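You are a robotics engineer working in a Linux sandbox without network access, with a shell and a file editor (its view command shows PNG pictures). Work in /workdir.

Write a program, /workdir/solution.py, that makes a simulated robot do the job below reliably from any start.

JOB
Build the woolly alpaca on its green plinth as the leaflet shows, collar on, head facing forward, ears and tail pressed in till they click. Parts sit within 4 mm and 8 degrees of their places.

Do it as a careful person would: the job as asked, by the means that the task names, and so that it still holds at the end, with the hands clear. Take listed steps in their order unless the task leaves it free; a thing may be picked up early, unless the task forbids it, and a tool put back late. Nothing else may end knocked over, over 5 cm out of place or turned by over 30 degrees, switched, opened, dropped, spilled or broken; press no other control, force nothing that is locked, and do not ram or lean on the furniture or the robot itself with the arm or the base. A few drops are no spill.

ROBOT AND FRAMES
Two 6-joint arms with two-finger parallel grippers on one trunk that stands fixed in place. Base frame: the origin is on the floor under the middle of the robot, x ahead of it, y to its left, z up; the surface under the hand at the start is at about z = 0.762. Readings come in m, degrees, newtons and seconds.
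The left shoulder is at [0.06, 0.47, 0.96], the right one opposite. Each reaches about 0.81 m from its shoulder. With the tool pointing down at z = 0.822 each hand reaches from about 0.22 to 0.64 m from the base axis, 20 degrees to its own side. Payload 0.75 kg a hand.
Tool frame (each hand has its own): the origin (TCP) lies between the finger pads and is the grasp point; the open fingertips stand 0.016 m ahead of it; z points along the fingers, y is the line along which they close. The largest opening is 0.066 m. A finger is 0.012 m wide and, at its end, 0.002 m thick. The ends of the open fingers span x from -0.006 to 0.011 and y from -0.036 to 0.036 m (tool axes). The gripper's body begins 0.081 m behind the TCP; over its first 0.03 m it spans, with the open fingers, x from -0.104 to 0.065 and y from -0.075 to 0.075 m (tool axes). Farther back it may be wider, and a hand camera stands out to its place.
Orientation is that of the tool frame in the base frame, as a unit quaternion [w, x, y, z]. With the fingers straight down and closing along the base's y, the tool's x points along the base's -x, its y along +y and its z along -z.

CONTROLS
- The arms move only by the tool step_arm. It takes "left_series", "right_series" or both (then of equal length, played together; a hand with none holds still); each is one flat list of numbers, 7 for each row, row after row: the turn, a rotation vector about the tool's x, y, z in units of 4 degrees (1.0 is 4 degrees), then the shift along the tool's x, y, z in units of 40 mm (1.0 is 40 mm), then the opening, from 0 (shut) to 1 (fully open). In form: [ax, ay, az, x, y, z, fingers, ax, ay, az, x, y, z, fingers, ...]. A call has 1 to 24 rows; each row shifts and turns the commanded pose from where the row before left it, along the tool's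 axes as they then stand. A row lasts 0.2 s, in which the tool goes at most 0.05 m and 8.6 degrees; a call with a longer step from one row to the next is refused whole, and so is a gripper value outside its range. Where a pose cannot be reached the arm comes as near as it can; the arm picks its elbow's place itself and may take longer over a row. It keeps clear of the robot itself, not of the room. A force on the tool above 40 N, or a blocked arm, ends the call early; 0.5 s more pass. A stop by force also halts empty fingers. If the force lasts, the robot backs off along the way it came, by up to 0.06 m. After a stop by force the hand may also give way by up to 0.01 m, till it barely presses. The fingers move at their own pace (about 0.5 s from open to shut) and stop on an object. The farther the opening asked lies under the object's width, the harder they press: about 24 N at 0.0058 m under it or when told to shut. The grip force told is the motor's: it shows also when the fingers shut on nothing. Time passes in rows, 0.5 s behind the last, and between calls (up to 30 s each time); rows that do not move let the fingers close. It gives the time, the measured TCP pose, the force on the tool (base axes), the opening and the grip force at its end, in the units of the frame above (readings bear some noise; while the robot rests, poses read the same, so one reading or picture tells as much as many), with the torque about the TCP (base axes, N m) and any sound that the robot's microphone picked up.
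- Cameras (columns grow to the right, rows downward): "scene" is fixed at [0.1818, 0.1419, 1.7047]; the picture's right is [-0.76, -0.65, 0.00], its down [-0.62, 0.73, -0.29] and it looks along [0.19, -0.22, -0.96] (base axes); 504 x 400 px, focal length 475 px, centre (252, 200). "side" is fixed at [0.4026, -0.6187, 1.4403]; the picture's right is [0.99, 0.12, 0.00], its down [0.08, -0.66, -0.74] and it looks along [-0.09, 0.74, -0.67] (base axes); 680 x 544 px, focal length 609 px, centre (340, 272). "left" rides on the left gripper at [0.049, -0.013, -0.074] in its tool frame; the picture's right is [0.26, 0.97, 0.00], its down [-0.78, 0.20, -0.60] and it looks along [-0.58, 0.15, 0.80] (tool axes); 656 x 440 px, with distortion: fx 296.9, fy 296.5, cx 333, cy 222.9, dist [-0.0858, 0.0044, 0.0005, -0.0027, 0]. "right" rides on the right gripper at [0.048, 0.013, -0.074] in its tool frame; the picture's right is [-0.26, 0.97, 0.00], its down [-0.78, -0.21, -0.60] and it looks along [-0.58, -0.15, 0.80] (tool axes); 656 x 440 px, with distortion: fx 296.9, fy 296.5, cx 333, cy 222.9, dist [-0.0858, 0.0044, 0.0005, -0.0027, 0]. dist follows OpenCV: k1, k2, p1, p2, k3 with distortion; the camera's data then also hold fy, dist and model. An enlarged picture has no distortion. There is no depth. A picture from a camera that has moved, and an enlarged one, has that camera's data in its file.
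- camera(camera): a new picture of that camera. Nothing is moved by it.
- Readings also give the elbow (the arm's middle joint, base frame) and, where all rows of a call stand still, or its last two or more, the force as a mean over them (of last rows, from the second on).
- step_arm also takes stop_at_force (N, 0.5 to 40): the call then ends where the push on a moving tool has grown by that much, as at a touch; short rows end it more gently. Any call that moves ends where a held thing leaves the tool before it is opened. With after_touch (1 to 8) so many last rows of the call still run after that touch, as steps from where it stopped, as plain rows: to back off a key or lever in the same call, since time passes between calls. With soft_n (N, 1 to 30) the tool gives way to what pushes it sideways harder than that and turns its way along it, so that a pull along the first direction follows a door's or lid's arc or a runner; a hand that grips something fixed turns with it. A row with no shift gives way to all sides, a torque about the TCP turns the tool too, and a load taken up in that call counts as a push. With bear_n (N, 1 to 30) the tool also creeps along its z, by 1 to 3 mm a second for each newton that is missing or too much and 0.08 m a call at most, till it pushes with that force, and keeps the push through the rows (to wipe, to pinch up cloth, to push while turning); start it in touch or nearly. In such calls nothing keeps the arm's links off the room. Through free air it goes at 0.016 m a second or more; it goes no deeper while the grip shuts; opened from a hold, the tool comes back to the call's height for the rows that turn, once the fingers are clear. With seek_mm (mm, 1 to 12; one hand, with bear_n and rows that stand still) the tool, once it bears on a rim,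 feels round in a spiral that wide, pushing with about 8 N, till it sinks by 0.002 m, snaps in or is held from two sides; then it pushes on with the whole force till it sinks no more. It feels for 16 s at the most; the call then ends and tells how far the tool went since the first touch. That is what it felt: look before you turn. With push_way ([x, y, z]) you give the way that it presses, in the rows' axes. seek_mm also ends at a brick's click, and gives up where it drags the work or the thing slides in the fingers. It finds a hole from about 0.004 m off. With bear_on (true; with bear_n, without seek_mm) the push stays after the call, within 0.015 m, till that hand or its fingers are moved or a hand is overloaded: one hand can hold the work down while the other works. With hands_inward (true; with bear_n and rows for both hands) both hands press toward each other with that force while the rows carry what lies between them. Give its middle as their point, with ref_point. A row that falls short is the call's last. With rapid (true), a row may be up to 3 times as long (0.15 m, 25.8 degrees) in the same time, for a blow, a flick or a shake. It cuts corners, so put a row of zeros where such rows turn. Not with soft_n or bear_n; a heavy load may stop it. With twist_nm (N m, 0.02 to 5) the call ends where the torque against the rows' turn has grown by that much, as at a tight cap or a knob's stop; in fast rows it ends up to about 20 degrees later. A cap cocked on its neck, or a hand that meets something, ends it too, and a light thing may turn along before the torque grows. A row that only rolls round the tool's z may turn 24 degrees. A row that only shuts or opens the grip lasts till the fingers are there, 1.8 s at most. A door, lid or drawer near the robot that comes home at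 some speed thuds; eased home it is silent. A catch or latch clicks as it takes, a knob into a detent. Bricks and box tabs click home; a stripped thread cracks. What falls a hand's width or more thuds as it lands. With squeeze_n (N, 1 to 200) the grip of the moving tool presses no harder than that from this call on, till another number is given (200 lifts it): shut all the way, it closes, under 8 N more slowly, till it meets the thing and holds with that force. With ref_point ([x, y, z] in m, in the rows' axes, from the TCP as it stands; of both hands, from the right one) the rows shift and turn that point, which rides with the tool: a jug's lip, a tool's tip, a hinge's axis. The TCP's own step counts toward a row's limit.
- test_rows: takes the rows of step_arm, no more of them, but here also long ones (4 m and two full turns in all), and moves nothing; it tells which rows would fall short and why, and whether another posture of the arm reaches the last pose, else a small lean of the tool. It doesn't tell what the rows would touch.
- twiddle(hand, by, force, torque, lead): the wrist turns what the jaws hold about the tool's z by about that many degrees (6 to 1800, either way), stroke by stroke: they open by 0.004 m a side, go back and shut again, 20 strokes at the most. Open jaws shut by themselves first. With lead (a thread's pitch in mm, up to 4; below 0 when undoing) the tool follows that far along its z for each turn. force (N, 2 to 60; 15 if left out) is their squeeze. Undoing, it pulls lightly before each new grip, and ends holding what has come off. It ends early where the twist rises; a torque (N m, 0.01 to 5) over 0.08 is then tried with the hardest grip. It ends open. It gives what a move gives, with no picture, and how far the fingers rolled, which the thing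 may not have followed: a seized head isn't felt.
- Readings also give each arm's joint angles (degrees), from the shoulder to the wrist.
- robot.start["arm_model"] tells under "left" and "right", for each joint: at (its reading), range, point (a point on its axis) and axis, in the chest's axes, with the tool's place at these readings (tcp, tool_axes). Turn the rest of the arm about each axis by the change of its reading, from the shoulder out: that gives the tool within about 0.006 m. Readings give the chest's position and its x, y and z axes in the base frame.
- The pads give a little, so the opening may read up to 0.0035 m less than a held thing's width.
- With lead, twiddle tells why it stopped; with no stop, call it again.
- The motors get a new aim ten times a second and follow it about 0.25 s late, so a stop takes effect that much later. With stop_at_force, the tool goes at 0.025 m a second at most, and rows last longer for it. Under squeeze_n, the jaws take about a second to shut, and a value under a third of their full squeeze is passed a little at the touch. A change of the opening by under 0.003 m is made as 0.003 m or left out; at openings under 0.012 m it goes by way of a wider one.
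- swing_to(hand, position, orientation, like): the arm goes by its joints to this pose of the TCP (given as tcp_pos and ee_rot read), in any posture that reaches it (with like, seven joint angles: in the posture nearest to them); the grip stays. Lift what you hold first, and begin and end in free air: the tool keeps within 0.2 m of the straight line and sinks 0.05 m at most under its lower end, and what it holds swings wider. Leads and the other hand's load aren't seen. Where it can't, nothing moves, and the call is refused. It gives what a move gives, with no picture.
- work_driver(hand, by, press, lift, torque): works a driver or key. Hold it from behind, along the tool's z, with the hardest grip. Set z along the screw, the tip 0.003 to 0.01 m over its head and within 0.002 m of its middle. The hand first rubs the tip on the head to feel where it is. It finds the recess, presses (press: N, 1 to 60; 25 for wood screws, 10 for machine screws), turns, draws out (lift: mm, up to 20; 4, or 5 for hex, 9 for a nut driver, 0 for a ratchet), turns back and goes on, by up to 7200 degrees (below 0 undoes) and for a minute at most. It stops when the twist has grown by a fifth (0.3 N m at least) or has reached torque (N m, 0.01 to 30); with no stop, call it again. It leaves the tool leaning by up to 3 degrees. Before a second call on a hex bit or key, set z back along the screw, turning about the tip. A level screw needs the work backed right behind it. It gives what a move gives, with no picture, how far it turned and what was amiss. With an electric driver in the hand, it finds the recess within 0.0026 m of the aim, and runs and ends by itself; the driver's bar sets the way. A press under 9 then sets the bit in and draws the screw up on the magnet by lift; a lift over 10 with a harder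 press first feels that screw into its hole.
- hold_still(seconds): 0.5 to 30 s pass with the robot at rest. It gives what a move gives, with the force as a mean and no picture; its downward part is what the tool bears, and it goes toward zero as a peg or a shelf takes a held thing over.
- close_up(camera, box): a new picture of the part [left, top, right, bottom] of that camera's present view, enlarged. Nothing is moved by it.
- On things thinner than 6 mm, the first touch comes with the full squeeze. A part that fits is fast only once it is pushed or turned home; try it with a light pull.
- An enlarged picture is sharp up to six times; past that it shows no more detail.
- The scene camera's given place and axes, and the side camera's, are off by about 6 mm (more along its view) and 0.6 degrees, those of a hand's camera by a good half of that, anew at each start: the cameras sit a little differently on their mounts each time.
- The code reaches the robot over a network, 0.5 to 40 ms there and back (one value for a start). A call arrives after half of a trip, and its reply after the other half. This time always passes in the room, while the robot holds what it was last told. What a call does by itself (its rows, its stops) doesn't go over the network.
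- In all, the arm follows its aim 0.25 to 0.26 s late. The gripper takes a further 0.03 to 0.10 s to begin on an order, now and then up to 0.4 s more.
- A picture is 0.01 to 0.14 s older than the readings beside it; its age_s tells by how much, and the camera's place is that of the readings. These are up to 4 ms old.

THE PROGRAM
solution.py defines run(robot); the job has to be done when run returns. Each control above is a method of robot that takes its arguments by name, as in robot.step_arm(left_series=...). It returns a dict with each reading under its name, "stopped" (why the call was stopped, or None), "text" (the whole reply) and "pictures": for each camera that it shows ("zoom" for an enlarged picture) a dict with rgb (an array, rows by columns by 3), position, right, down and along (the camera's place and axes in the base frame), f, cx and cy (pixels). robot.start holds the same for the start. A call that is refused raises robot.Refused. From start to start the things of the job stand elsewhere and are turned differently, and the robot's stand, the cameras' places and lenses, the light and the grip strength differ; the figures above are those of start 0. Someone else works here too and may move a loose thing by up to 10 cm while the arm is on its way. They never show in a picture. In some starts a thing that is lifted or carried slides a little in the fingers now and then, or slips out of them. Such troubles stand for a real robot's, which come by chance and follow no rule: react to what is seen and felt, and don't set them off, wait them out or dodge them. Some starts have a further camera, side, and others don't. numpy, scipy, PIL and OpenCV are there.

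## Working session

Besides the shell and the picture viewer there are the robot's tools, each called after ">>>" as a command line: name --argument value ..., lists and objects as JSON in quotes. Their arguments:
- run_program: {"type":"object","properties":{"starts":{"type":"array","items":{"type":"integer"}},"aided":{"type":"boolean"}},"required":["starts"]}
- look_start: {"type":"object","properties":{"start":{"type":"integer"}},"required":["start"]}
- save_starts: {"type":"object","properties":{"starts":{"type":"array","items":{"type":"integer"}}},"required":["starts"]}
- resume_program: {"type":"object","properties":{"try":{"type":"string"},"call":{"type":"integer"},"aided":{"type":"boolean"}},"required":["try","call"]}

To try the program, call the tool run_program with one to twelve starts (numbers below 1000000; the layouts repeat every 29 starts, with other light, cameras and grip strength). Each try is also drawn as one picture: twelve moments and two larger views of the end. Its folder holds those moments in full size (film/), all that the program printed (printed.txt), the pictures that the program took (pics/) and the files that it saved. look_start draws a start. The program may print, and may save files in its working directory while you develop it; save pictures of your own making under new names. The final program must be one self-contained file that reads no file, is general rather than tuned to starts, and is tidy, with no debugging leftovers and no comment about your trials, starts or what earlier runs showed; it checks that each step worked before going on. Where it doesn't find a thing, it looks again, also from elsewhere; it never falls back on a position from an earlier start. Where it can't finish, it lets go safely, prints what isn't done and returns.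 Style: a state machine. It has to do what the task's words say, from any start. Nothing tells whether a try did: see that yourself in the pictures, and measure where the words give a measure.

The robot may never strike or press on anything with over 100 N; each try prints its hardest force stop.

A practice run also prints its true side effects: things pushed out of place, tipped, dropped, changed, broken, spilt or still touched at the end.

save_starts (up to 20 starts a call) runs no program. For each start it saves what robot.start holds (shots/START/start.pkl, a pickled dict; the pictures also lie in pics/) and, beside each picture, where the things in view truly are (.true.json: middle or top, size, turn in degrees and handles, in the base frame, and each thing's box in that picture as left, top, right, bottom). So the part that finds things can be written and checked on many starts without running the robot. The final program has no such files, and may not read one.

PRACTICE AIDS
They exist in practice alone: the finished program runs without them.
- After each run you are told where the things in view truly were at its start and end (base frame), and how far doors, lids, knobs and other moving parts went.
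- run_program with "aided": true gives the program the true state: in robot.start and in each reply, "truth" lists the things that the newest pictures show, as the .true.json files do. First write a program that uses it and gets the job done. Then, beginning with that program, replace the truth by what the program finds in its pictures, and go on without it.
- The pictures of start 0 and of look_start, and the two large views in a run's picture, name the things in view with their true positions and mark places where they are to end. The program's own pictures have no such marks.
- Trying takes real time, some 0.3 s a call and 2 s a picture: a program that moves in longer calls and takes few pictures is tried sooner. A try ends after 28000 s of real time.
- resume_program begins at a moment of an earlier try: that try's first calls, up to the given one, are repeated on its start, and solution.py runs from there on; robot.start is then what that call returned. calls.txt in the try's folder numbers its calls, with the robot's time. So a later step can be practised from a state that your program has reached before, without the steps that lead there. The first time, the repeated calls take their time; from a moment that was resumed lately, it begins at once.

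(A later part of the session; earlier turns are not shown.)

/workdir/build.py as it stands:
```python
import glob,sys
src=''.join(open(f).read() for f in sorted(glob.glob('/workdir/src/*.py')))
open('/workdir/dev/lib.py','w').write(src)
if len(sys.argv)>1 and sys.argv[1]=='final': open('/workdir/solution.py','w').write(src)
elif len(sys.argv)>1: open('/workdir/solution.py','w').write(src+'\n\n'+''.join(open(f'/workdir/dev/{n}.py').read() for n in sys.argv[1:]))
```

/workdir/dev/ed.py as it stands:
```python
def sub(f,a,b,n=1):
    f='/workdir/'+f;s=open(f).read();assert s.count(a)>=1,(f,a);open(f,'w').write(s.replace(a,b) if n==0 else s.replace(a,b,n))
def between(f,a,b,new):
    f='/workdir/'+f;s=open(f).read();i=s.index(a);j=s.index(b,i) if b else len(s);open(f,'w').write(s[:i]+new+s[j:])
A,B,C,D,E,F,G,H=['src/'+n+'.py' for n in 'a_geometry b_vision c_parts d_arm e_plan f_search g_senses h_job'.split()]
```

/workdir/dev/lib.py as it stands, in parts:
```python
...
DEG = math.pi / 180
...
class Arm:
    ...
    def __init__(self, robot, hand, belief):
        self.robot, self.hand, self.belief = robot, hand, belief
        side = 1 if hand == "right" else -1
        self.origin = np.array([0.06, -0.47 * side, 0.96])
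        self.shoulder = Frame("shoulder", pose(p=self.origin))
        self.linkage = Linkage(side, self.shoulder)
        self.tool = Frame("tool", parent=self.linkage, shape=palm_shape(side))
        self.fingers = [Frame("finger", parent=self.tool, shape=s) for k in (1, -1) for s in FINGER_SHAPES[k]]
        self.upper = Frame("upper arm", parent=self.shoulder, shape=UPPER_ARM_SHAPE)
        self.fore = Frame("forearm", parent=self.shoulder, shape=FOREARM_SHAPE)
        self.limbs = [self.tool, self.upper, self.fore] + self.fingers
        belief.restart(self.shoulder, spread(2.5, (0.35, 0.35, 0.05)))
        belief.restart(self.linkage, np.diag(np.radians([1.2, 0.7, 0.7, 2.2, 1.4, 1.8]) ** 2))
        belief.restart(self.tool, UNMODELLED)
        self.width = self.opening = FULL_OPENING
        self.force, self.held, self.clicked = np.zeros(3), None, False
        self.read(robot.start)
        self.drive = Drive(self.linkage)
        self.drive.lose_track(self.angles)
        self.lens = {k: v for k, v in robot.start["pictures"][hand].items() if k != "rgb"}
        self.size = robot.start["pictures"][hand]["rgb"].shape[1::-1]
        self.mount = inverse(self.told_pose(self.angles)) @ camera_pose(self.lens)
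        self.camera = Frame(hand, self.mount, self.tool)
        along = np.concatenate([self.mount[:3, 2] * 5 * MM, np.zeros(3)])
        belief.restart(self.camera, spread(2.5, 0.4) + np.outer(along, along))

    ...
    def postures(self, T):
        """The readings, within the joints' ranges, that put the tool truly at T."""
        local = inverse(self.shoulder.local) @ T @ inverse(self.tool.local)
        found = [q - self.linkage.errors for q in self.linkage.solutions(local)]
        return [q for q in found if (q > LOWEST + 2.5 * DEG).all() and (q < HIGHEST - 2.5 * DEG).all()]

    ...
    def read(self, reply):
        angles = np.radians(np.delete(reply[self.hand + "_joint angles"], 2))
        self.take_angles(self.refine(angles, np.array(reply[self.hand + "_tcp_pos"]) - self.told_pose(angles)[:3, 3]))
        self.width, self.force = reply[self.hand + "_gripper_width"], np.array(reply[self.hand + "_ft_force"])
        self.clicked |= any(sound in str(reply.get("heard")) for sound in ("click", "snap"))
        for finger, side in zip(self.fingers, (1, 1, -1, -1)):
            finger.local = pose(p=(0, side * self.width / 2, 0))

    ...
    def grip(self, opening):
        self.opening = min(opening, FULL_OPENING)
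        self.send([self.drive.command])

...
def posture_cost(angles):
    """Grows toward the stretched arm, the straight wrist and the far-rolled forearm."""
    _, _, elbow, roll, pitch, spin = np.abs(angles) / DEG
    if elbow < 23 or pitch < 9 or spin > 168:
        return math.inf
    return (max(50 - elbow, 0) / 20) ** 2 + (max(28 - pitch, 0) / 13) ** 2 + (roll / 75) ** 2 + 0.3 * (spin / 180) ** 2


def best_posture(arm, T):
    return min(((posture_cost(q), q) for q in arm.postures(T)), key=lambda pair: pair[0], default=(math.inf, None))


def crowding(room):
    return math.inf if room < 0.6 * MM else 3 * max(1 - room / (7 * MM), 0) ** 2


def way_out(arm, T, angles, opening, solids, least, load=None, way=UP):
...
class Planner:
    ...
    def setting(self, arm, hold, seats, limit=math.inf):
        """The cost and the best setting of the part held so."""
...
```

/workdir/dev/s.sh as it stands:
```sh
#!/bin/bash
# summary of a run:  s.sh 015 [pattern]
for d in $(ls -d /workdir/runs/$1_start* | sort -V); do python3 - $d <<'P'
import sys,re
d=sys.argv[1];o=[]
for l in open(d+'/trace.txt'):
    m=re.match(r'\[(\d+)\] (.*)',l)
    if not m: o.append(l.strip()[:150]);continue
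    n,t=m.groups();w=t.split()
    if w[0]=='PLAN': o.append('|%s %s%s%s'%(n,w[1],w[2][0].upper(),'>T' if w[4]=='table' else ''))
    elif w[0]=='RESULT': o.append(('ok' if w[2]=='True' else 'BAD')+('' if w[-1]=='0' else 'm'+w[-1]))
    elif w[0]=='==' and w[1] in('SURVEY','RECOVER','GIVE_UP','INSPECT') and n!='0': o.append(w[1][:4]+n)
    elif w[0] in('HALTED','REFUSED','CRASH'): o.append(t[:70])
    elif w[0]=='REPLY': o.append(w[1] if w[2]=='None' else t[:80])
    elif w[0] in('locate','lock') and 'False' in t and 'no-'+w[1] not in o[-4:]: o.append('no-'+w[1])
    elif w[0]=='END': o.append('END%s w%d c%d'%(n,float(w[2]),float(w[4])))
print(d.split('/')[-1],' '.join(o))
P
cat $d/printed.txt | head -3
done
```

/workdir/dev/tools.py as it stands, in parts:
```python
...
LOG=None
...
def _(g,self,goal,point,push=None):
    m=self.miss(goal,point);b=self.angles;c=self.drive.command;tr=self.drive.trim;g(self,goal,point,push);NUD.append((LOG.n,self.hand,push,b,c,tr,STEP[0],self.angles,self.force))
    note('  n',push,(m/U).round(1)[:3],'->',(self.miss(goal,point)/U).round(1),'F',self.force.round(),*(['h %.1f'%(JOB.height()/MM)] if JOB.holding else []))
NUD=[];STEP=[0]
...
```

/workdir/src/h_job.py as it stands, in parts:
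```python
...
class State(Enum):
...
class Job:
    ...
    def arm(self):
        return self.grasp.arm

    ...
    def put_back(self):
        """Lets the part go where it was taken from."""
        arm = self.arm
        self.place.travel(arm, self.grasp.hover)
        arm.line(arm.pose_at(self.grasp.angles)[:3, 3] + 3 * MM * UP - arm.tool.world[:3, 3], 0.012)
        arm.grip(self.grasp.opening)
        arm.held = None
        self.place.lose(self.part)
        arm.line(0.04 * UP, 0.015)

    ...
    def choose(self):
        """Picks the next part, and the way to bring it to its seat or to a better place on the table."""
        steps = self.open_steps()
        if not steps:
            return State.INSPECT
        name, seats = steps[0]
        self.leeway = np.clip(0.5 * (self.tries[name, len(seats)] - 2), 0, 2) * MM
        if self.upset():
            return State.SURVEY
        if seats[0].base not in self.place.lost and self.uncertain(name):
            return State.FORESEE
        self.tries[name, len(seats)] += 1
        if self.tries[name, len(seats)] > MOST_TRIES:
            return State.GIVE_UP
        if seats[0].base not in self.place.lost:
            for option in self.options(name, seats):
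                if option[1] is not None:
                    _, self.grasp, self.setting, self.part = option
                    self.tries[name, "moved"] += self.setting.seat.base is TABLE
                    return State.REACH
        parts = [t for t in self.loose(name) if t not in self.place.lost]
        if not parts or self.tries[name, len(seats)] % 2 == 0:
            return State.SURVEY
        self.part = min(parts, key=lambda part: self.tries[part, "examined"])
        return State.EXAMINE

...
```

```bash
cd /workdir && python3 - <<'E'
exec(open('dev/ed.py').read())
sub(D,"self.force, self.held, self.clicked = np.zeros(3), None, False","self.held, self.clicked, self.failures = None, False, []")
sub(D,'''self.width, self.force = reply[self.hand + "_gripper_width"], np.array(reply[self.hand + "_ft_force"])''','''self.width = reply[self.hand + "_gripper_width"]''')
between(E,"def best_posture(","def crowding(",'''def best_posture(arm, T):
    """The cost and the readings of the best posture for T; those in which the arm has failed before cost more."""
    options = [(posture_cost(q) + 1.5 * sum(np.abs(q - failed).max() < 12 * DEG for failed in arm.failures), q)
               for q in arm.postures(T)]
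    return min(options, key=lambda pair: pair[0], default=(math.inf, None))


''')
sub(H,'''        arm = self.arm
        if self.holding:
            arm.grip(0)
''','''        arm = self.arm
        arm.failures.append(self.setting.angles if self.holding and self.setting else self.grasp.angles)
        self.tries[self.part, "failed"] += 1
        if self.holding:
            arm.grip(0)
''')
sub(H,'''                    _, self.grasp, self.setting, self.part = option
''','''                    _, self.grasp, self.setting, self.part = option
                    if self.tries[self.part, "failed"] > 2 * self.tries[self.part, "examined"] + 1:
                        return State.EXAMINE
''')
sub('dev/tools.py',"NUD.append((LOG.n,self.hand,push,b,c,tr,STEP[0],self.angles,self.force))","self.force=np.array(LOG.L[-1][2][self.hand+'_ft_force']);NUD.append((LOG.n,self.hand,push,b,c,tr,STEP[0],self.angles,self.force))")
E
grep -n "\.force" src/*.py; cat dev/dry.py; (python3 dev/dry.py 6 14 > /tmp/d1.txt 2>&1 &  python3 dev/dry.py 20 21 > /tmp/d2.txt 2>&1; wait); cat /tmp/d1.txt /tmp/d2.txt | cut -c1-900
```

```text
exec(open('/workdir/dev/rs.py').read())
def truth_of(n):
    T={}
    for c in ('scene','side','left','right'):
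        f=f'/workdir/shots/{n}/pics/000_{c}.true.json'
        if os.path.exists(f):
            d=json.load(open(f));d=d if isinstance(d,list) else d.get('things',d)
            for t in d: T[t['name'],tuple(t['centre'])]=t
    return list(T.values())
def world(n):
    job=Job(R0(n));w=job.place;fr=from_truth(truth_of(n));used=set()
    for t in w.kit:
        if t.name=='leg': w.lost.discard(t);continue
        f=[f for f in fr if f.name==t.name and f not in used]
        if not f: print('missing',t.name);continue
        used.add(f[0]);t.local=f[0].local;w.lost.discard(t)
    w.clutter=[f for f in fr if f.name=='clutter']
    for a in w.arms: a.set_angles(PARKED)
    w.calibrated=set(w.arms)
    return job,w
def dry(job,each=None):
    w=job.place;state=State.CHOOSE;out=[];t0=time.process_time()
    for k in range(200):
        if state is State.CHOOSE: state=job.choose()
        elif state is State.FORESEE: state=job.foresee();out.append('F') if state is State.REACH else 0
        elif state is State.EXAMINE: job.tries[job.part,'examined']+=1;state=State.CHOOSE;out.append('X')
        elif state is State.SURVEY: state=State.CHOOSE;out.append('S')
        elif state is State.REACH:
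            p,s=job.part,job.setting;h=job.grasp.hold
            P=job.planner(p);c=P.try_grasp(job.arm,h,job.grasp.angles)[0]
            out.append('%s:%s%s%s%s'%(p.name,job.arm.hand[0],'>T' if s.seat.base is TABLE else '','(end)' if h.width==40 else '','[%.1f]'%c if c>1 else ''))
            if s.seat.base is TABLE: p.parent,p.local=None,seat_pose(s.seat,s.turn)
            else: p.parent,p.local=s.seat.base,s.seat.local;job.seated[p]=s.seat
            if each: each(job,out)
            state=State.CHOOSE
        else: break
    return state,out,time.process_time()-t0
if __name__=='__main__' and len(sys.argv)>1:
    for n in map(int,sys.argv[1:]):
        job,w=world(n);s,o,t=dry(job);print(n,s.name,' '.join(o),'%.0fs'%t,flush=True)
missing leaflet
6 INSPECT leg:r leg:l leg:l leg:l body:r tail:l neck:l collar:r head:r ear:r[1.7] ear:r>T[2.3] ear:l 84s
14 INSPECT leg:l leg:l leg:l leg:l body:l tail:r[1.5] neck:l collar:l head:r>T head:l ear:r ear:l[1.4] 59s
missing leaflet
20 INSPECT X F ear:l>T(end) leg:l leg:l leg:l leg:l body:l tail:r neck:r collar:l head:r>T head:l ear:l ear:r 77s
missing leaflet
21 INSPECT X F ear:l>T leg:l leg:l leg:l leg:l body:l tail:l neck:r collar:l head:l ear:r ear:r>T(end) ear:l 87s
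```

```bash
cd /workdir && python3 build.py tools && python3 -c "import solution" && cp -r src old/src_021
```

```text
(no output)
```

>>> run_program --starts '[27,49,64,38,46,47,42,50]' --aided true

```text
start 27: the program ran to its end; ended at 621 s after 565 calls; force stops 0; side effects: none; picture: runs/021_start27/film.png
truly, at the start (base frame, m): alpaca plinth middle [0.476, -0.019, 0.773], turned -65.0 degrees; alpaca leg middle [0.427, 0.173, 0.811], turned -109.0 degrees; alpaca leg middle [0.478, 0.155, 0.811], turned -109.0 degrees; alpaca leg middle [0.411, 0.127, 0.811], turned -109.0 degrees; alpaca leg middle [0.462, 0.11, 0.811], turned -109.0 degrees; alpaca body middle [0.279, 0.116, 0.786], turned -80.0 degrees; alpaca neck middle [0.348, 0.074, 0.803], turned 68.0 degrees; beaded collar middle [0.342, -0.107, 0.767], turned -125.0 degrees; alpaca head middle [0.32, 0.233, 0.778], turned 29.0 degrees; alpaca ear middle [0.363, -0.046, 0.768], turned 139.0 degrees; alpaca ear middle [0.495, -0.168, 0.768], turned 61.0 degrees; pompom tail middle [0.276, -0.123, 0.771], turned -30.0 degrees; parts rack middle [0.415, -0.2, 0.774], turned -90.0 degrees; leg rack middle [0.444, 0.141, 0.774], turned -109.0 degrees; folder middle [0.345, 0.479, 0.81], turned -88.0 degrees
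truly, at the end (base frame, m): alpaca plinth middle [0.476, -0.018, 0.773], turned -65.0 degrees; alpaca leg middle [0.447, 0.012, 0.809], turned 172.0 degrees; alpaca leg middle [0.471, 0.023, 0.809], turned -143.0 degrees; alpaca leg middle [0.505, -0.049, 0.809], turned 126.0 degrees; alpaca leg middle [0.481, -0.06, 0.809], turned -166.0 degrees; alpaca body middle [0.476, -0.018, 0.86], turned 115.0 degrees; alpaca neck middle [0.459, 0.018, 0.91], turned 25.0 degrees; beaded collar middle [0.458, 0.018, 0.887], turned -113.0 degrees; alpaca head middle [0.454, 0.029, 0.954], turned 115.0 degrees; alpaca ear middle [0.469, 0.019, 0.98], turned 106.0 degrees; alpaca ear middle [0.452, 0.011, 0.98], turned -132.0 degrees; pompom tail middle [0.495, -0.06, 0.89], turned -137.0 degrees; folder middle [0.345, 0.479, 0.81], turned -88.0 degrees; folder middle [0.345, 0.483, 0.8], turned -93.0 degrees; folder middle [0.345, 0.501, 0.79], turned -85.0 degrees; folder middle [0.345, 0.491, 0.778], turned -92.0 degrees

start 49: the program ran to its end; ended at 828 s after 662 calls; force stops 0; side effects: none; picture: runs/021_start49/film.png
truly, at the start (base frame, m): alpaca plinth middle [0.465, 0.048, 0.773], turned -90.0 degrees; alpaca leg middle [0.506, 0.218, 0.811], turned -72.0 degrees; alpaca leg middle [0.557, 0.235, 0.811], turned -72.0 degrees; alpaca leg middle [0.52, 0.173, 0.811], turned -72.0 degrees; alpaca leg middle [0.572, 0.189, 0.811], turned -72.0 degrees; alpaca body middle [0.389, 0.232, 0.786], turned -61.0 degrees; alpaca neck middle [0.575, -0.179, 0.803], turned 131.0 degrees; beaded collar middle [0.351, -0.128, 0.767], turned -177.0 degrees; alpaca head middle [0.39, -0.039, 0.778], turned -90.0 degrees; alpaca ear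 middle [0.383, -0.188, 0.768], turned -125.0 degrees; alpaca ear middle [0.466, -0.07, 0.768], turned 166.0 degrees; pompom tail middle [0.588, -0.117, 0.771], turned 30.0 degrees; leg rack middle [0.539, 0.204, 0.774], turned -72.0 degrees; parts rack middle [0.476, -0.125, 0.774], turned -90.0 degrees; folder middle [0.395, 0.529, 0.81], turned -88.0 degrees
truly, at the end (base frame, m): alpaca plinth middle [0.462, 0.049, 0.773], turned -91.0 degrees; alpaca leg middle [0.449, 0.089, 0.809], turned -92.0 degrees; alpaca leg middle [0.476, 0.089, 0.809], turned -60.0 degrees; alpaca leg middle [0.449, 0.009, 0.809], turned -43.0 degrees; alpaca leg middle [0.475, 0.009, 0.809], turned -58.0 degrees; alpaca body middle [0.462, 0.049, 0.86], turned 89.0 degrees; alpaca neck middle [0.463, 0.089, 0.91], turned 89.0 degrees; beaded collar middle [0.462, 0.088, 0.887], turned -161.0 degrees; alpaca head middle [0.463, 0.101, 0.954], turned 87.0 degrees; alpaca ear middle [0.453, 0.086, 0.98], turned -121.0 degrees; alpaca ear middle [0.472, 0.085, 0.98], turned 95.0 degrees; pompom tail middle [0.461, 0.003, 0.89], turned 147.0 degrees; folder middle [0.395, 0.529, 0.81], turned -88.0 degrees; folder middle [0.395, 0.533, 0.8], turned -93.0 degrees; folder middle [0.395, 0.551, 0.79], turned -85.0 degrees; folder middle [0.395, 0.541, 0.778], turned -92.0 degrees

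start 64: the program ran to its end; ended at 717 s after 568 calls; force stops 0; side effects: none; picture: runs/021_start64/film.png
truly, at the start (base frame, m): alpaca plinth middle [0.479, -0.081, 0.773], turned 0.0 degrees; alpaca leg middle [0.405, 0.153, 0.811], turned -76.0 degrees; alpaca leg middle [0.457, 0.166, 0.811], turned -76.0 degrees; alpaca leg middle [0.417, 0.106, 0.811], turned -76.0 degrees; alpaca leg middle [0.469, 0.12, 0.811], turned -76.0 degrees; alpaca body middle [0.292, 0.071, 0.786], turned -84.0 degrees; alpaca neck middle [0.339, -0.158, 0.803], turned -156.0 degrees; beaded collar middle [0.566, -0.174, 0.767], turned 51.0 degrees; alpaca head middle [0.276, -0.233, 0.778], turned 79.0 degrees; alpaca ear middle [0.4, -0.207, 0.768], turned 12.0 degrees; alpaca ear middle [0.465, -0.252, 0.768], turned 59.0 degrees; pompom tail middle [0.527, 0.009, 0.771], turned -24.0 degrees; leg rack middle [0.437, 0.136, 0.774], turned -76.0 degrees; parts rack middle [0.398, -0.265, 0.774], turned -92.0 degrees; folder middle [0.345, 0.429, 0.81], turned -88.0 degrees; folder middle [0.345, 0.433, 0.8], turned -93.0 degrees
truly, at the end (base frame, m): alpaca plinth middle [0.479, -0.081, 0.773], turned 0.0 degrees; alpaca leg middle [0.439, -0.094, 0.809], turned 45.0 degrees; alpaca leg middle [0.519, -0.068, 0.809], turned 16.0 degrees; alpaca leg middle [0.519, -0.094, 0.809], turned -76.0 degrees; alpaca leg middle [0.439, -0.068, 0.809], turned -2.0 degrees; alpaca body middle [0.479, -0.081, 0.86], turned -180.0 degrees; alpaca neck middle [0.439, -0.081, 0.91], turned 179.0 degrees; beaded collar middle [0.439, -0.081, 0.887], turned 53.0 degrees; alpaca head middle [0.427, -0.081, 0.954], turned 177.0 degrees; alpaca ear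 middle [0.441, -0.091, 0.98], turned -150.0 degrees; alpaca ear middle [0.442, -0.072, 0.98], turned -106.0 degrees; pompom tail middle [0.525, -0.081, 0.89], turned 114.0 degrees; paste tub lid middle [0.36, 0.702, 0.908], turned -90.0 degrees; folder middle [0.345, 0.429, 0.81], turned -88.0 degrees; folder middle [0.345, 0.433, 0.8], turned -93.0 degrees; folder middle [0.345, 0.451, 0.79], turned -85.0 degrees

start 38: the program ran to its end; ended at 711 s after 610 calls; force stops 0; side effects: none; picture: runs/021_start38/film.png
truly, at the start (base frame, m): alpaca plinth middle [0.401, -0.04, 0.773], turned 73.0 degrees; alpaca leg middle [0.439, 0.165, 0.811], turned -88.0 degrees; alpaca leg middle [0.492, 0.167, 0.811], turned -88.0 degrees; alpaca leg middle [0.441, 0.117, 0.811], turned -88.0 degrees; alpaca leg middle [0.494, 0.119, 0.811], turned -88.0 degrees; alpaca body middle [0.316, 0.148, 0.786], turned 136.0 degrees; alpaca neck middle [0.505, -0.1, 0.803], turned -166.0 degrees; beaded collar middle [0.257, -0.048, 0.767], turned -136.0 degrees; alpaca head middle [0.252, -0.186, 0.778], turned -113.0 degrees; alpaca ear middle [0.516, 0.058, 0.768], turned -46.0 degrees; alpaca ear middle [0.27, -0.042, 0.779], turned 98.0 degrees; pompom tail middle [0.497, -0.192, 0.771], turned -108.0 degrees; leg rack middle [0.467, 0.142, 0.774], turned -88.0 degrees; parts rack middle [0.466, -0.262, 0.774], turned -78.0 degrees; folder middle [0.345, 0.429, 0.81], turned -88.0 degrees; folder middle [0.345, 0.433, 0.8], turned -93.0 degrees
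truly, at the end (base frame, m): alpaca plinth middle [0.4, -0.04, 0.773], turned 73.0 degrees; alpaca leg middle [0.375, -0.074, 0.809], turned 148.0 degrees; alpaca leg middle [0.424, -0.005, 0.809], turned -108.0 degrees; alpaca leg middle [0.4, -0.082, 0.809], turned 149.0 degrees; alpaca leg middle [0.399, 0.002, 0.809], turned -93.0 degrees; alpaca body middle [0.4, -0.04, 0.86], turned 73.0 degrees; alpaca neck middle [0.412, -0.001, 0.91], turned 163.0 degrees; beaded collar middle [0.412, -0.001, 0.887], turned 178.0 degrees; alpaca head middle [0.415, 0.01, 0.954], turned 73.0 degrees; alpaca ear middle [0.402, -0.002, 0.98], turned 160.0 degrees; alpaca ear middle [0.42, -0.007, 0.98], turned -152.0 degrees; pompom tail middle [0.386, -0.083, 0.89], turned -119.0 degrees; paste tub lid middle [0.36, 0.702, 0.908], turned -90.0 degrees; folder middle [0.345, 0.429, 0.81], turned -88.0 degrees; folder middle [0.345, 0.433, 0.8], turned -93.0 degrees; folder middle [0.345, 0.451, 0.79], turned -85.0 degrees

start 46: the program ran to its end; ended at 664 s after 589 calls; force stops 0; side effects: none; picture: runs/021_start46/film.png
truly, at the start (base frame, m): alpaca plinth middle [0.496, -0.054, 0.773], turned 16.0 degrees; alpaca leg middle [0.471, 0.223, 0.811], turned -111.0 degrees; alpaca leg middle [0.522, 0.204, 0.811], turned -111.0 degrees; alpaca leg middle [0.454, 0.178, 0.811], turned -111.0 degrees; alpaca leg middle [0.504, 0.159, 0.811], turned -111.0 degrees; alpaca body middle [0.323, 0.049, 0.786], turned -110.0 degrees; alpaca neck middle [0.298, -0.201, 0.803], turned 55.0 degrees; beaded collar middle [0.507, -0.195, 0.767], turned 105.0 degrees; alpaca head middle [0.496, 0.046, 0.778], turned -2.0 degrees; alpaca ear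 middle [0.241, -0.013, 0.768], turned -98.0 degrees; alpaca ear middle [0.291, -0.147, 0.768], turned -162.0 degrees; pompom tail middle [0.433, -0.218, 0.79], turned 20.0 degrees; leg rack middle [0.488, 0.191, 0.774], turned -111.0 degrees; parts rack middle [0.406, -0.239, 0.774], turned -91.0 degrees; woolly alpaca leaflet middle [0.711, -0.014, 0.895], turned -92.0 degrees; folder middle [0.345, 0.479, 0.81], turned -88.0 degrees
truly, at the end (base frame, m): alpaca plinth middle [0.497, -0.056, 0.773], turned 15.0 degrees; alpaca leg middle [0.462, -0.079, 0.809], turned 119.0 degrees; alpaca leg middle [0.532, -0.032, 0.809], turned 136.0 degrees; alpaca leg middle [0.539, -0.058, 0.809], turned 138.0 degrees; alpaca leg middle [0.455, -0.054, 0.809], turned 150.0 degrees; alpaca body middle [0.497, -0.056, 0.86], turned -165.0 degrees; alpaca neck middle [0.458, -0.066, 0.91], turned -166.0 degrees; beaded collar middle [0.458, -0.066, 0.887], turned 107.0 degrees; alpaca head middle [0.447, -0.069, 0.954], turned -166.0 degrees; alpaca ear middle [0.459, -0.056, 0.98], turned 138.0 degrees; alpaca ear middle [0.464, -0.075, 0.98], turned -142.0 degrees; pompom tail middle [0.541, -0.044, 0.89], turned -170.0 degrees; folder middle [0.345, 0.479, 0.81], turned -88.0 degrees; folder middle [0.345, 0.483, 0.8], turned -93.0 degrees; folder middle [0.345, 0.501, 0.79], turned -85.0 degrees; folder middle [0.345, 0.491, 0.778], turned -92.0 degrees

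start 47: the program ran to its end; ended at 699 s after 587 calls; force stops 0; side effects: none; picture: runs/021_start47/film.png
truly, at the start (base frame, m): alpaca plinth middle [0.422, 0.013, 0.773], turned -80.0 degrees; alpaca leg middle [0.465, 0.181, 0.811], turned -87.0 degrees; alpaca leg middle [0.519, 0.183, 0.811], turned -87.0 degrees; alpaca leg middle [0.467, 0.133, 0.811], turned -87.0 degrees; alpaca leg middle [0.521, 0.135, 0.811], turned -87.0 degrees; alpaca body middle [0.37, 0.187, 0.786], turned -80.0 degrees; alpaca neck middle [0.346, -0.116, 0.803], turned -177.0 degrees; beaded collar middle [0.519, 0.003, 0.767], turned 166.0 degrees; alpaca head middle [0.254, 0.009, 0.778], turned -9.0 degrees; alpaca ear middle [0.327, -0.019, 0.768], turned 24.0 degrees; alpaca ear middle [0.337, -0.231, 0.768], turned 111.0 degrees; pompom tail middle [0.269, -0.212, 0.771], turned 169.0 degrees; parts rack middle [0.415, -0.2, 0.774], turned -90.0 degrees; leg rack middle [0.493, 0.158, 0.774], turned -87.0 degrees
truly, at the end (base frame, m): alpaca plinth middle [0.422, 0.014, 0.773], turned -80.0 degrees; alpaca leg middle [0.402, 0.052, 0.809], turned 100.0 degrees; alpaca leg middle [0.442, -0.023, 0.809], turned -124.0 degrees; alpaca leg middle [0.428, 0.056, 0.809], turned -76.0 degrees; alpaca leg middle [0.417, -0.027, 0.809], turned -95.0 degrees; alpaca body middle [0.422, 0.015, 0.86], turned 100.0 degrees; alpaca neck middle [0.415, 0.054, 0.91], turned -170.0 degrees; beaded collar middle [0.415, 0.055, 0.887], turned 177.0 degrees; alpaca head middle [0.413, 0.066, 0.954], turned 99.0 degrees; alpaca ear middle [0.425, 0.052, 0.98], turned -45.0 degrees; alpaca ear middle [0.406, 0.049, 0.98], turned -111.0 degrees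; pompom tail middle [0.431, -0.031, 0.89], turned -130.0 degrees; folder middle [0.345, 0.479, 0.81], turned -88.0 degrees; folder middle [0.345, 0.483, 0.8], turned -93.0 degrees; folder middle [0.345, 0.501, 0.79], turned -85.0 degrees; folder middle [0.345, 0.491, 0.778], turned -92.0 degrees

start 42: the program ran to its end; ended at 708 s after 614 calls; force stops 0; side effects: none; picture: runs/021_start42/film.png
truly, at the start (base frame, m): alpaca plinth middle [0.435, -0.02, 0.773], turned -90.0 degrees; alpaca leg middle [0.46, 0.194, 0.811], turned -71.0 degrees; alpaca leg middle [0.511, 0.212, 0.811], turned -71.0 degrees; alpaca leg middle [0.476, 0.149, 0.811], turned -71.0 degrees; alpaca leg middle [0.527, 0.167, 0.811], turned -71.0 degrees; alpaca body middle [0.539, -0.105, 0.786], turned 99.0 degrees; alpaca neck middle [0.316, -0.014, 0.803], turned -107.0 degrees; beaded collar middle [0.338, -0.077, 0.767], turned -34.0 degrees; alpaca head middle [0.261, -0.183, 0.778], turned -176.0 degrees; alpaca ear middle [0.537, -0.203, 0.768], turned 32.0 degrees; alpaca ear middle [0.43, -0.133, 0.768], turned 138.0 degrees; pompom tail middle [0.431, 0.086, 0.771], turned -3.0 degrees; leg rack middle [0.494, 0.181, 0.774], turned -71.0 degrees; parts rack middle [0.415, -0.2, 0.774], turned -90.0 degrees; folder middle [0.345, 0.479, 0.81], turned -88.0 degrees; folder middle [0.345, 0.483, 0.8], turned -93.0 degrees
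truly, at the end (base frame, m): alpaca plinth middle [0.434, -0.02, 0.773], turned -89.0 degrees; alpaca leg middle [0.446, 0.02, 0.809], turned 141.0 degrees; alpaca leg middle [0.42, 0.02, 0.809], turned -171.0 degrees; alpaca leg middle [0.448, -0.06, 0.809], turned 168.0 degrees; alpaca leg middle [0.421, -0.06, 0.809], turned -35.0 degrees; alpaca body middle [0.434, -0.02, 0.86], turned 91.0 degrees; alpaca neck middle [0.433, 0.02, 0.91], turned -179.0 degrees; beaded collar middle [0.432, 0.02, 0.887], turned -50.0 degrees; alpaca head middle [0.433, 0.032, 0.954], turned 91.0 degrees; alpaca ear middle [0.424, 0.017, 0.98], turned -148.0 degrees; alpaca ear middle [0.443, 0.017, 0.98], turned 81.0 degrees; pompom tail middle [0.435, -0.066, 0.89], turned 124.0 degrees; folder middle [0.345, 0.479, 0.81], turned -88.0 degrees; folder middle [0.345, 0.483, 0.8], turned -93.0 degrees; folder middle [0.345, 0.501, 0.79], turned -85.0 degrees; folder middle [0.345, 0.491, 0.778], turned -92.0 degrees

start 50: the program ran to its end; ended at 786 s after 635 calls; force stops 0; side effects: none; picture: runs/021_start50/film.png
truly, at the start (base frame, m): alpaca plinth middle [0.485, 0.03, 0.773], turned -90.0 degrees; alpaca leg middle [0.449, 0.21, 0.811], turned -61.0 degrees; alpaca leg middle [0.497, 0.236, 0.811], turned -61.0 degrees; alpaca leg middle [0.473, 0.168, 0.811], turned -61.0 degrees; alpaca leg middle [0.52, 0.194, 0.811], turned -61.0 degrees; alpaca body middle [0.337, 0.146, 0.786], turned -93.0 degrees; alpaca neck middle [0.309, -0.138, 0.803], turned -154.0 degrees; beaded collar middle [0.387, 0.009, 0.767], turned 132.0 degrees; alpaca head middle [0.308, -0.029, 0.778], turned -116.0 degrees; alpaca ear middle [0.42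, -0.142, 0.768], turned -96.0 degrees; alpaca ear middle [0.552, 0.004, 0.768], turned 154.0 degrees; pompom tail middle [0.373, -0.042, 0.771], turned -132.0 degrees; leg rack middle [0.485, 0.202, 0.774], turned -61.0 degrees; parts rack middle [0.48, -0.122, 0.774], turned -89.0 degrees; woolly alpaca leaflet middle [0.731, 0.052, 0.895], turned -92.0 degrees; folder middle [0.395, 0.529, 0.81], turned -88.0 degrees
truly, at the end (base frame, m): alpaca plinth middle [0.484, 0.031, 0.773], turned -90.0 degrees; alpaca leg middle [0.471, -0.01, 0.809], turned 163.0 degrees; alpaca leg middle [0.471, 0.071, 0.809], turned -89.0 degrees; alpaca leg middle [0.497, -0.009, 0.809], turned 179.0 degrees; alpaca leg middle [0.497, 0.071, 0.809], turned -59.0 degrees; alpaca body middle [0.484, 0.03, 0.86], turned 90.0 degrees; alpaca neck middle [0.484, 0.071, 0.91], turned 0.0 degrees; beaded collar middle [0.484, 0.07, 0.887], turned 117.0 degrees; alpaca head middle [0.484, 0.083, 0.954], turned 90.0 degrees; alpaca ear middle [0.474, 0.068, 0.98], turned 149.0 degrees; alpaca ear middle [0.493, 0.068, 0.98], turned -105.0 degrees; pompom tail middle [0.484, -0.016, 0.89], turned 81.0 degrees; folder middle [0.395, 0.529, 0.81], turned -88.0 degrees; folder middle [0.395, 0.533, 0.8], turned -93.0 degrees; folder middle [0.395, 0.551, 0.79], turned -85.0 degrees; folder middle [0.395, 0.541, 0.778], turned -92.0 degrees
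```

```bash
cd /workdir && bash dev/s.sh 021 && wc -l src/*.py && head -40 src/a_geometry.py
```

```text
021_start27 |42 legL ok |82 legR ok |130 legL ok |169 legL ok |217 bodyL ok SURV261 |277 tailR snap ok |325 neckR ok |374 collarL ok |419 headL ok |451 earL snap ok |503 earR snap ok INSP559 END565 w1107 c124
021_start38 |45 legL ok |84 legL ok |133 legL ok |179 legL ok |229 bodyL ok |268 tailR snap ok |314 neckR ok |358 earR>T |386 collarR ok |427 headR ok |463 earR snap ok |514 earL |517 earL>T |556 earL snap ok INSP604 END610 w1298 c185
021_start42 |43 earR>T |74 legL ok |118 legL ok |168 legL ok |208 legL ok |253 bodyR ok |301 tailL snap ok |359 neckL ok |407 collarL ok |459 headR ok |501 earL snap ok |558 earR snap ok INSP608 END614 w1257 c186
021_start46 |40 legL ok |81 legL ok |130 legL ok |175 legL ok |228 bodyR ok |265 tailR snap ok |310 neckR ok |355 collarR ok |405 headL>T |438 headR ok |481 earR snap ok |529 earL snap ok INSP581 END589 w1214 c146
021_start47 |46 collarL>T |74 legL ok |126 legL ok |168 legL ok |214 legL ok |260 bodyL ok |306 tailR snap ok |355 neckL ok |394 collarL ok |434 headL ok |476 earR snap ok |525 earR snap ok INSP580 END587 w1266 c192
021_start49 |42 earL>T RECO56 SURV59 |74 earR>T SURV76 |91 earR>T |116 legL ok |160 legL ok |206 legL ok |245 legL ok |294 bodyL ok |329 tailR snap ok |376 neckR ok |418 collarL ok |469 headR>T |498 headL ok |536 earL snap ok |587 earR snap okm1 INSP655 END662 w1436 c225
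021_start50 |43 earL>T |78 legL ok |115 legL ok |159 legL ok |205 legL ok |253 bodyL ok |297 tailR snap ok |348 neckR ok |391 collarL ok |432 headL ok |476 earR snap ok |529 earR>T |533 earR>T |568 earR snap ok INSP628 END635 w1337 c195
021_start64 |40 legR ok |82 legL ok |133 legL ok |168 legL ok |211 bodyR ok |249 tailL snap ok |299 neckL ok |340 collarR ok |384 headR ok |427 earR>T |458 earR snap ok |507 earR>T |511 earR snap ok INSP562 END568 w1304 c197
   326 src/a_geometry.py
   341 src/b_vision.py
   174 src/c_parts.py
   351 src/d_arm.py
   349 src/e_plan.py
   176 src/f_search.py
   443 src/g_senses.py
   523 src/h_job.py
  2683 total
import itertools
import math
from collections import Counter, namedtuple
from enum import Enum, auto
from functools import cached_property, lru_cache

import cv2
import numpy as np
from scipy.spatial import ConvexHull

cv2.setNumThreads(1)

MM = 1e-3
DEG = math.pi / 180
TABLE_Z = 0.762
UP = np.array([0.0, 0.0, 1.0])
HANDS = ("left", "right")


# ----------------------------------------------------------------------------------------------
# Rigid transforms
# ----------------------------------------------------------------------------------------------

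def rot_x(a):
    c, s = math.cos(a), math.sin(a)
    return np.array([[1, 0, 0], [0, c, -s], [0, s, c]])


def rot_y(a):
    c, s = math.cos(a), math.sin(a)
    return np.array([[c, 0, s], [0, 1, 0], [-s, 0, c]])


def rot_z(a):
    c, s = math.cos(a), math.sin(a)
    return np.array([[c, -s, 0], [s, c, 0], [0, 0, 1]])


def rot_exp(v):
    return cv2.Rodrigues(np.array(v, float))[0]
```

```bash
cd /workdir && cat build.py && sed -n 40,330p src/a_geometry.py
```

```text
import glob,sys
src=''.join(open(f).read() for f in sorted(glob.glob('/workdir/src/*.py')))
open('/workdir/dev/lib.py','w').write(src)
if len(sys.argv)>1 and sys.argv[1]=='final': open('/workdir/solution.py','w').write(src)
elif len(sys.argv)>1: open('/workdir/solution.py','w').write(src+'\n\n'+''.join(open(f'/workdir/dev/{n}.py').read() for n in sys.argv[1:]))
    return cv2.Rodrigues(np.array(v, float))[0]


def rot_log(R):
    v = 0.5 * np.array([R[2, 1] - R[1, 2], R[0, 2] - R[2, 0], R[1, 0] - R[0, 1]])
    s, c = norm(v), 0.5 * (R[0, 0] + R[1, 1] + R[2, 2] - 1)
    if s < 1e-4:
        return v if c > 0 else cv2.Rodrigues(np.array(R, float))[0].ravel()
    return v * (math.atan2(s, c) / s)


def rot_between(a, b):
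    """The shortest turn that takes direction a to direction b."""
    axis = cross(a, b)
    return rot_exp(unit(axis) * math.atan2(norm(axis), float(np.dot(a, b))))


def norm(v):
    return math.sqrt(float(np.dot(v, v)))


def unit(v):
    return np.asarray(v, float) / max(norm(v), 1e-12)


def cross(a, b):
    return np.array([a[1] * b[2] - a[2] * b[1], a[2] * b[0] - a[0] * b[2], a[0] * b[1] - a[1] * b[0]])


def skew(v):
    return np.array([[0, -v[2], v[1]], [v[2], 0, -v[0]], [-v[1], v[0], 0]])


def angle_between(a, b):
    return math.atan2(norm(cross(a, b)), float(np.dot(a, b)))


def heading(v):
    return math.atan2(v[1], v[0])


def wrap(a, period=2 * math.pi):
    return (a + period / 2) % period - period / 2


def pose(R=None, p=(0, 0, 0)):
    T = np.eye(4)
    if R is not None:
        T[:3, :3] = R
    T[:3, 3] = p
    return T


def inverse(T):
    return pose(T[:3, :3].T, -T[:3, :3].T @ T[:3, 3])


def apply(T, points):
    return np.asarray(points, float) @ T[:3, :3].T + T[:3, 3]


def shifted(T, d):
    return pose(T[:3, :3], T[:3, 3] + d)


def nudged(T, twist):
    """T shifted by twist[:3] and turned about its own origin by twist[3:], in its parent's axes."""
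    return pose(rot_exp(twist[3:]) @ T[:3, :3], T[:3, 3] + twist[:3])


def twist_between(A, B):
    """The twist that nudges A to B."""
    return np.concatenate([B[:3, 3] - A[:3, 3], rot_log(B[:3, :3] @ A[:3, :3].T)])


def spread(shift_mm, turn_deg, pivot=None):
    """A twist's covariance; the turns are about pivot (measured from the origin) if one is given."""
    sigma = np.concatenate([np.broadcast_to(shift_mm, 3) * MM, np.broadcast_to(turn_deg, 3) * DEG])
    A = np.eye(6)
    if pivot is not None:
        A[:3, 3:] = skew(pivot)
    return A @ np.diag(sigma ** 2) @ A.T


class Frame:
    """A rigid thing, placed relative to its parent or, without one, in the base frame."""

    def __init__(self, name, local=None, parent=None, shape=None):
        self.name, self.parent, self.shape = name, parent, shape
        self.local = np.eye(4) if local is None else local

    @property
    def world(self):
        return self.local if self.parent is None else self.parent.world @ self.local

    def chain(self):
        return [self] if self.parent is None else [self] + self.parent.chain()

    def hang_on(self, parent):
        world = self.world
        self.parent = parent
        self.local = world if parent is None else inverse(parent.world) @ world

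    def state(self):
        return self.local

    def displace(self, state, change):
        self.local = nudged(state, change)

    def change_from(self, state):
        return twist_between(state, self.local)

    def lever(self, point):
        """The twist about the point, in base axes, that each of this frame's six unknowns makes."""
        axes = np.eye(3) if self.parent is None else self.parent.world[:3, :3]
        matrix = np.zeros((6, 6))
        matrix[:3, :3] = matrix[3:, 3:] = axes
        matrix[:3, 3:] = skew(self.world[:3, 3] - point) @ axes
        return matrix


# ----------------------------------------------------------------------------------------------
# Shapes: edges to look for and convex pieces that hide them (built in millimetres)
# ----------------------------------------------------------------------------------------------

ANY_EDGE, HUE_EDGE, DARK_INSIDE = range(3)
WHITE, WOOD, GREEN, RED = range(4)
Piece = namedtuple("Piece", "normals offsets centre radius facets")


def outline(half_x, half_y, radius, steps):
    """A rounded rectangle, counterclockwise."""
    points = []
    for k, (sx, sy) in enumerate(((1, 1), (-1, 1), (-1, -1), (1, -1))):
        a = (k + np.linspace(0, 1, steps + 1)) * math.pi / 2
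        points.append(np.c_[sx * (half_x - radius) + radius * np.cos(a),
                            sy * (half_y - radius) + radius * np.sin(a)])
    return np.vstack(points)


def ring_points(rings, steps, place):
    """Rings are (z, radius) or (z, half_x, half_y, corner radius)."""
    layers = []
    for z, *size in rings:
        flat = outline(*(size * 3 if len(size) == 1 else size), steps)
        layers.append(np.c_[flat, np.full(len(flat), z)])
    layers = np.array(layers)
    distinct = np.abs(layers - np.roll(layers, 1, axis=1)).max(axis=(0, 2)) > 1e-6
    return apply(np.eye(4) if place is None else place, layers[:, distinct]) * MM


def circle(radius, z, count=8):
    return [(radius * math.cos(a), radius * math.sin(a), z) for a in np.arange(count) * 2 * math.pi / count]


def convex_piece(points):
    hull = ConvexHull(points)
    planes = hull.equations[np.unique(np.round(hull.equations, 5), axis=0, return_index=True)[1]]
    centre = (points.min(0) + points.max(0)) / 2
    return Piece(planes[:, :3], planes[:, 3], centre, np.linalg.norm(points - centre, axis=1).max(),
                 points[hull.simplices])


class Shape:
    """Each edge is a row: start, end, the normals of its two faces, sharp, cue, tolerance."""

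    def __init__(self):
        self.edges, self.pieces, self.clouds = np.zeros((0, 15)), [], {}
        self.swatches, self.tints = np.zeros((0, 3)), np.zeros(0, int)

    def paint(self, tint, points):
        """Notes points that show the tint wherever they can be seen."""
        points = np.reshape(points, (-1, 3))
        self.swatches = np.vstack([self.swatches, points * MM])
        self.tints = np.append(self.tints, [tint] * len(points))
        return self

    def add_edges(self, start, end, first, second, sharp, cue, tolerance):
        start, end, first, second = (np.reshape(v, (-1, 3)) for v in (start, end, first, second))
        rows = np.c_[start, end, first, second, np.tile([sharp, cue, tolerance * MM], (len(start), 1))]
        self.edges = np.vstack([self.edges, rows])

    def block(self, rings, place=None):
        self.pieces.append(convex_piece(ring_points(rings, 3, place).reshape(-1, 3)))
        return self

    def boxes(self, *slices):
        """A convex piece through slices (z, low x, high x, low y, high y)."""
        corners = [(x, y, z) for z, *span in slices for x in span[:2] for y in span[2:]]
        self.pieces.append(convex_piece(np.array(corners, float) * MM))
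        return self

    @cached_property
    def corners(self):
        return np.unique(np.vstack([piece.facets.reshape(-1, 3) for piece in self.pieces]), axis=0)

    def cloud(self, spacing):
        """Points all over the surface, about spacing millimetres apart, the outermost preferred."""
        if spacing not in self.clouds:
            found = []
            for piece in self.pieces:
                points = []
                for facet in piece.facets:
                    steps = 1 + int(2 * np.ptp(facet, axis=0).max() / (spacing * MM))
                    shares = np.array([(i, j, steps - i - j) for i in range(steps + 1) for j in range(steps + 1 - i)])
                    points.append(shares @ facet / steps)
                points = np.vstack(points)
                points = points[np.argsort(-np.linalg.norm(points - piece.centre, axis=1))]
                cells = np.floor((points - piece.centre) / (spacing * MM))
                found.append(points[np.unique(cells, axis=0, return_index=True)[1]])
            self.clouds[spacing] = np.vstack(found)
        return self.clouds[spacing]

    def solid(self, rings, place=None, creases=(), unseen=(), cue=ANY_EDGE, tolerance=0.1):
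        """A convex solid through rings of rising z; creases and unseen list rings by their index."""
        P = ring_points(rings, 10, place)
        Q = np.roll(P, -1, axis=1)
        sides = np.cross(Q[1:] - P[:-1], P[1:] - Q[:-1])
        sides /= np.maximum(np.linalg.norm(sides, axis=2, keepdims=True), 1e-15)
        cap = np.broadcast_to(UP if place is None else place[:3, 2], P[:1].shape)
        faces = np.concatenate([-cap, sides, cap])
        for k in range(len(rings)):
            if k not in unseen:
                self.add_edges(P[k], Q[k], faces[k], faces[k + 1], k in creases,
                               cue, tolerance)
        self.add_edges(P[:-1], P[1:], np.roll(sides, 1, axis=1), sides, False, cue, tolerance)
        return self.block(rings, place)

    def hole(self, x, y, z, half, chamfer, square=False, below=False):
        """A chamfered hole in a top face, or in a bottom one."""
        rings = [(-d, h, h, 0 if square else h) for d, h in ((chamfer, half), (0, half + chamfer))]
        place = pose(rot_x(math.pi * below), (x, y, z))
        P = ring_points(rings, 4, place)
        Q = np.roll(P, -1, axis=1)
        inward = -np.cross(Q[1] - P[0], P[1] - Q[0])
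        inward /= np.linalg.norm(inward, axis=1, keepdims=True)
        face = np.broadcast_to(place[:3, 2], P[1].shape)
        self.add_edges(P[1], Q[1], face, face, True, ANY_EDGE, 0.15)
        self.add_edges(P[0], Q[0], inward, inward, 2, DARK_INSIDE, 0.1)
        return self


class Solids:
    """The convex pieces of some things, where these stand now."""

    def __init__(self, things):
        self.planes, spheres = [], []
        for thing in things:
            T = thing.world
            for piece in thing.shape.pieces:
                normals = T[:3, :3] @ piece.normals.T
                self.planes.append((normals, piece.offsets - T[:3, 3] @ normals))
                spheres.append((*apply(T, piece.centre), piece.radius))
        spheres = np.reshape(spheres, (-1, 4))
        self.centres, self.radii = spheres[:, :3], spheres[:, 3]

    def hide(self, points, eye, margin=-0.35 * MM):
        """Which points cannot be seen from the eye; the camera's own housing doesn't count."""
        out = np.zeros(len(points), bool)
        rays, centres = points - eye, self.centres - eye
        lengths = np.linalg.norm(rays, axis=1)[:, None]
        along = rays @ centres.T / lengths
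        nearest = np.clip(along, 0, lengths)
        crossed = (centres ** 2).sum(1) + nearest * (nearest - 2 * along) < (self.radii + abs(margin)) ** 2
        for k in np.nonzero(crossed.any(0))[0]:
            near = np.nonzero(crossed[:, k] & ~out)[0]
            normals, offsets = self.planes[k]
            rate = rays[near] @ normals
            cut = (margin - offsets - eye @ normals) / np.where(np.abs(rate) < 1e-12, 1e-12, rate)
            enter = np.maximum(np.where(rate < 0, cut, 0).max(1), 0.02 / lengths[near, 0])
            leave = np.where(rate >= 0, cut, 1).min(1, initial=1)
            out[near[enter < leave]] = True
        return out

    def distances(self, points, horizon):
        """How far, at least, each point is from every piece; no more than the horizon."""
        out = np.full(len(points), horizon)
        gaps = np.maximum(np.maximum(points.min(0) - self.centres, self.centres - points.max(0)), 0)
        close = np.nonzero(np.linalg.norm(gaps, axis=1) < self.radii + horizon)[0]
        centres = self.centres[close]
        within = ((points ** 2).sum(1)[:, None] - 2 * points @ centres.T
                  < (self.radii[close] + horizon) ** 2 - (centres ** 2).sum(1))
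        for k in np.nonzero(within.any(0))[0]:
            near = np.nonzero(within[:, k])[0]
            normals, offsets = self.planes[close[k]]
            out[near] = np.minimum(out[near], (points[near] @ normals + offsets).max(1))
        return out
```

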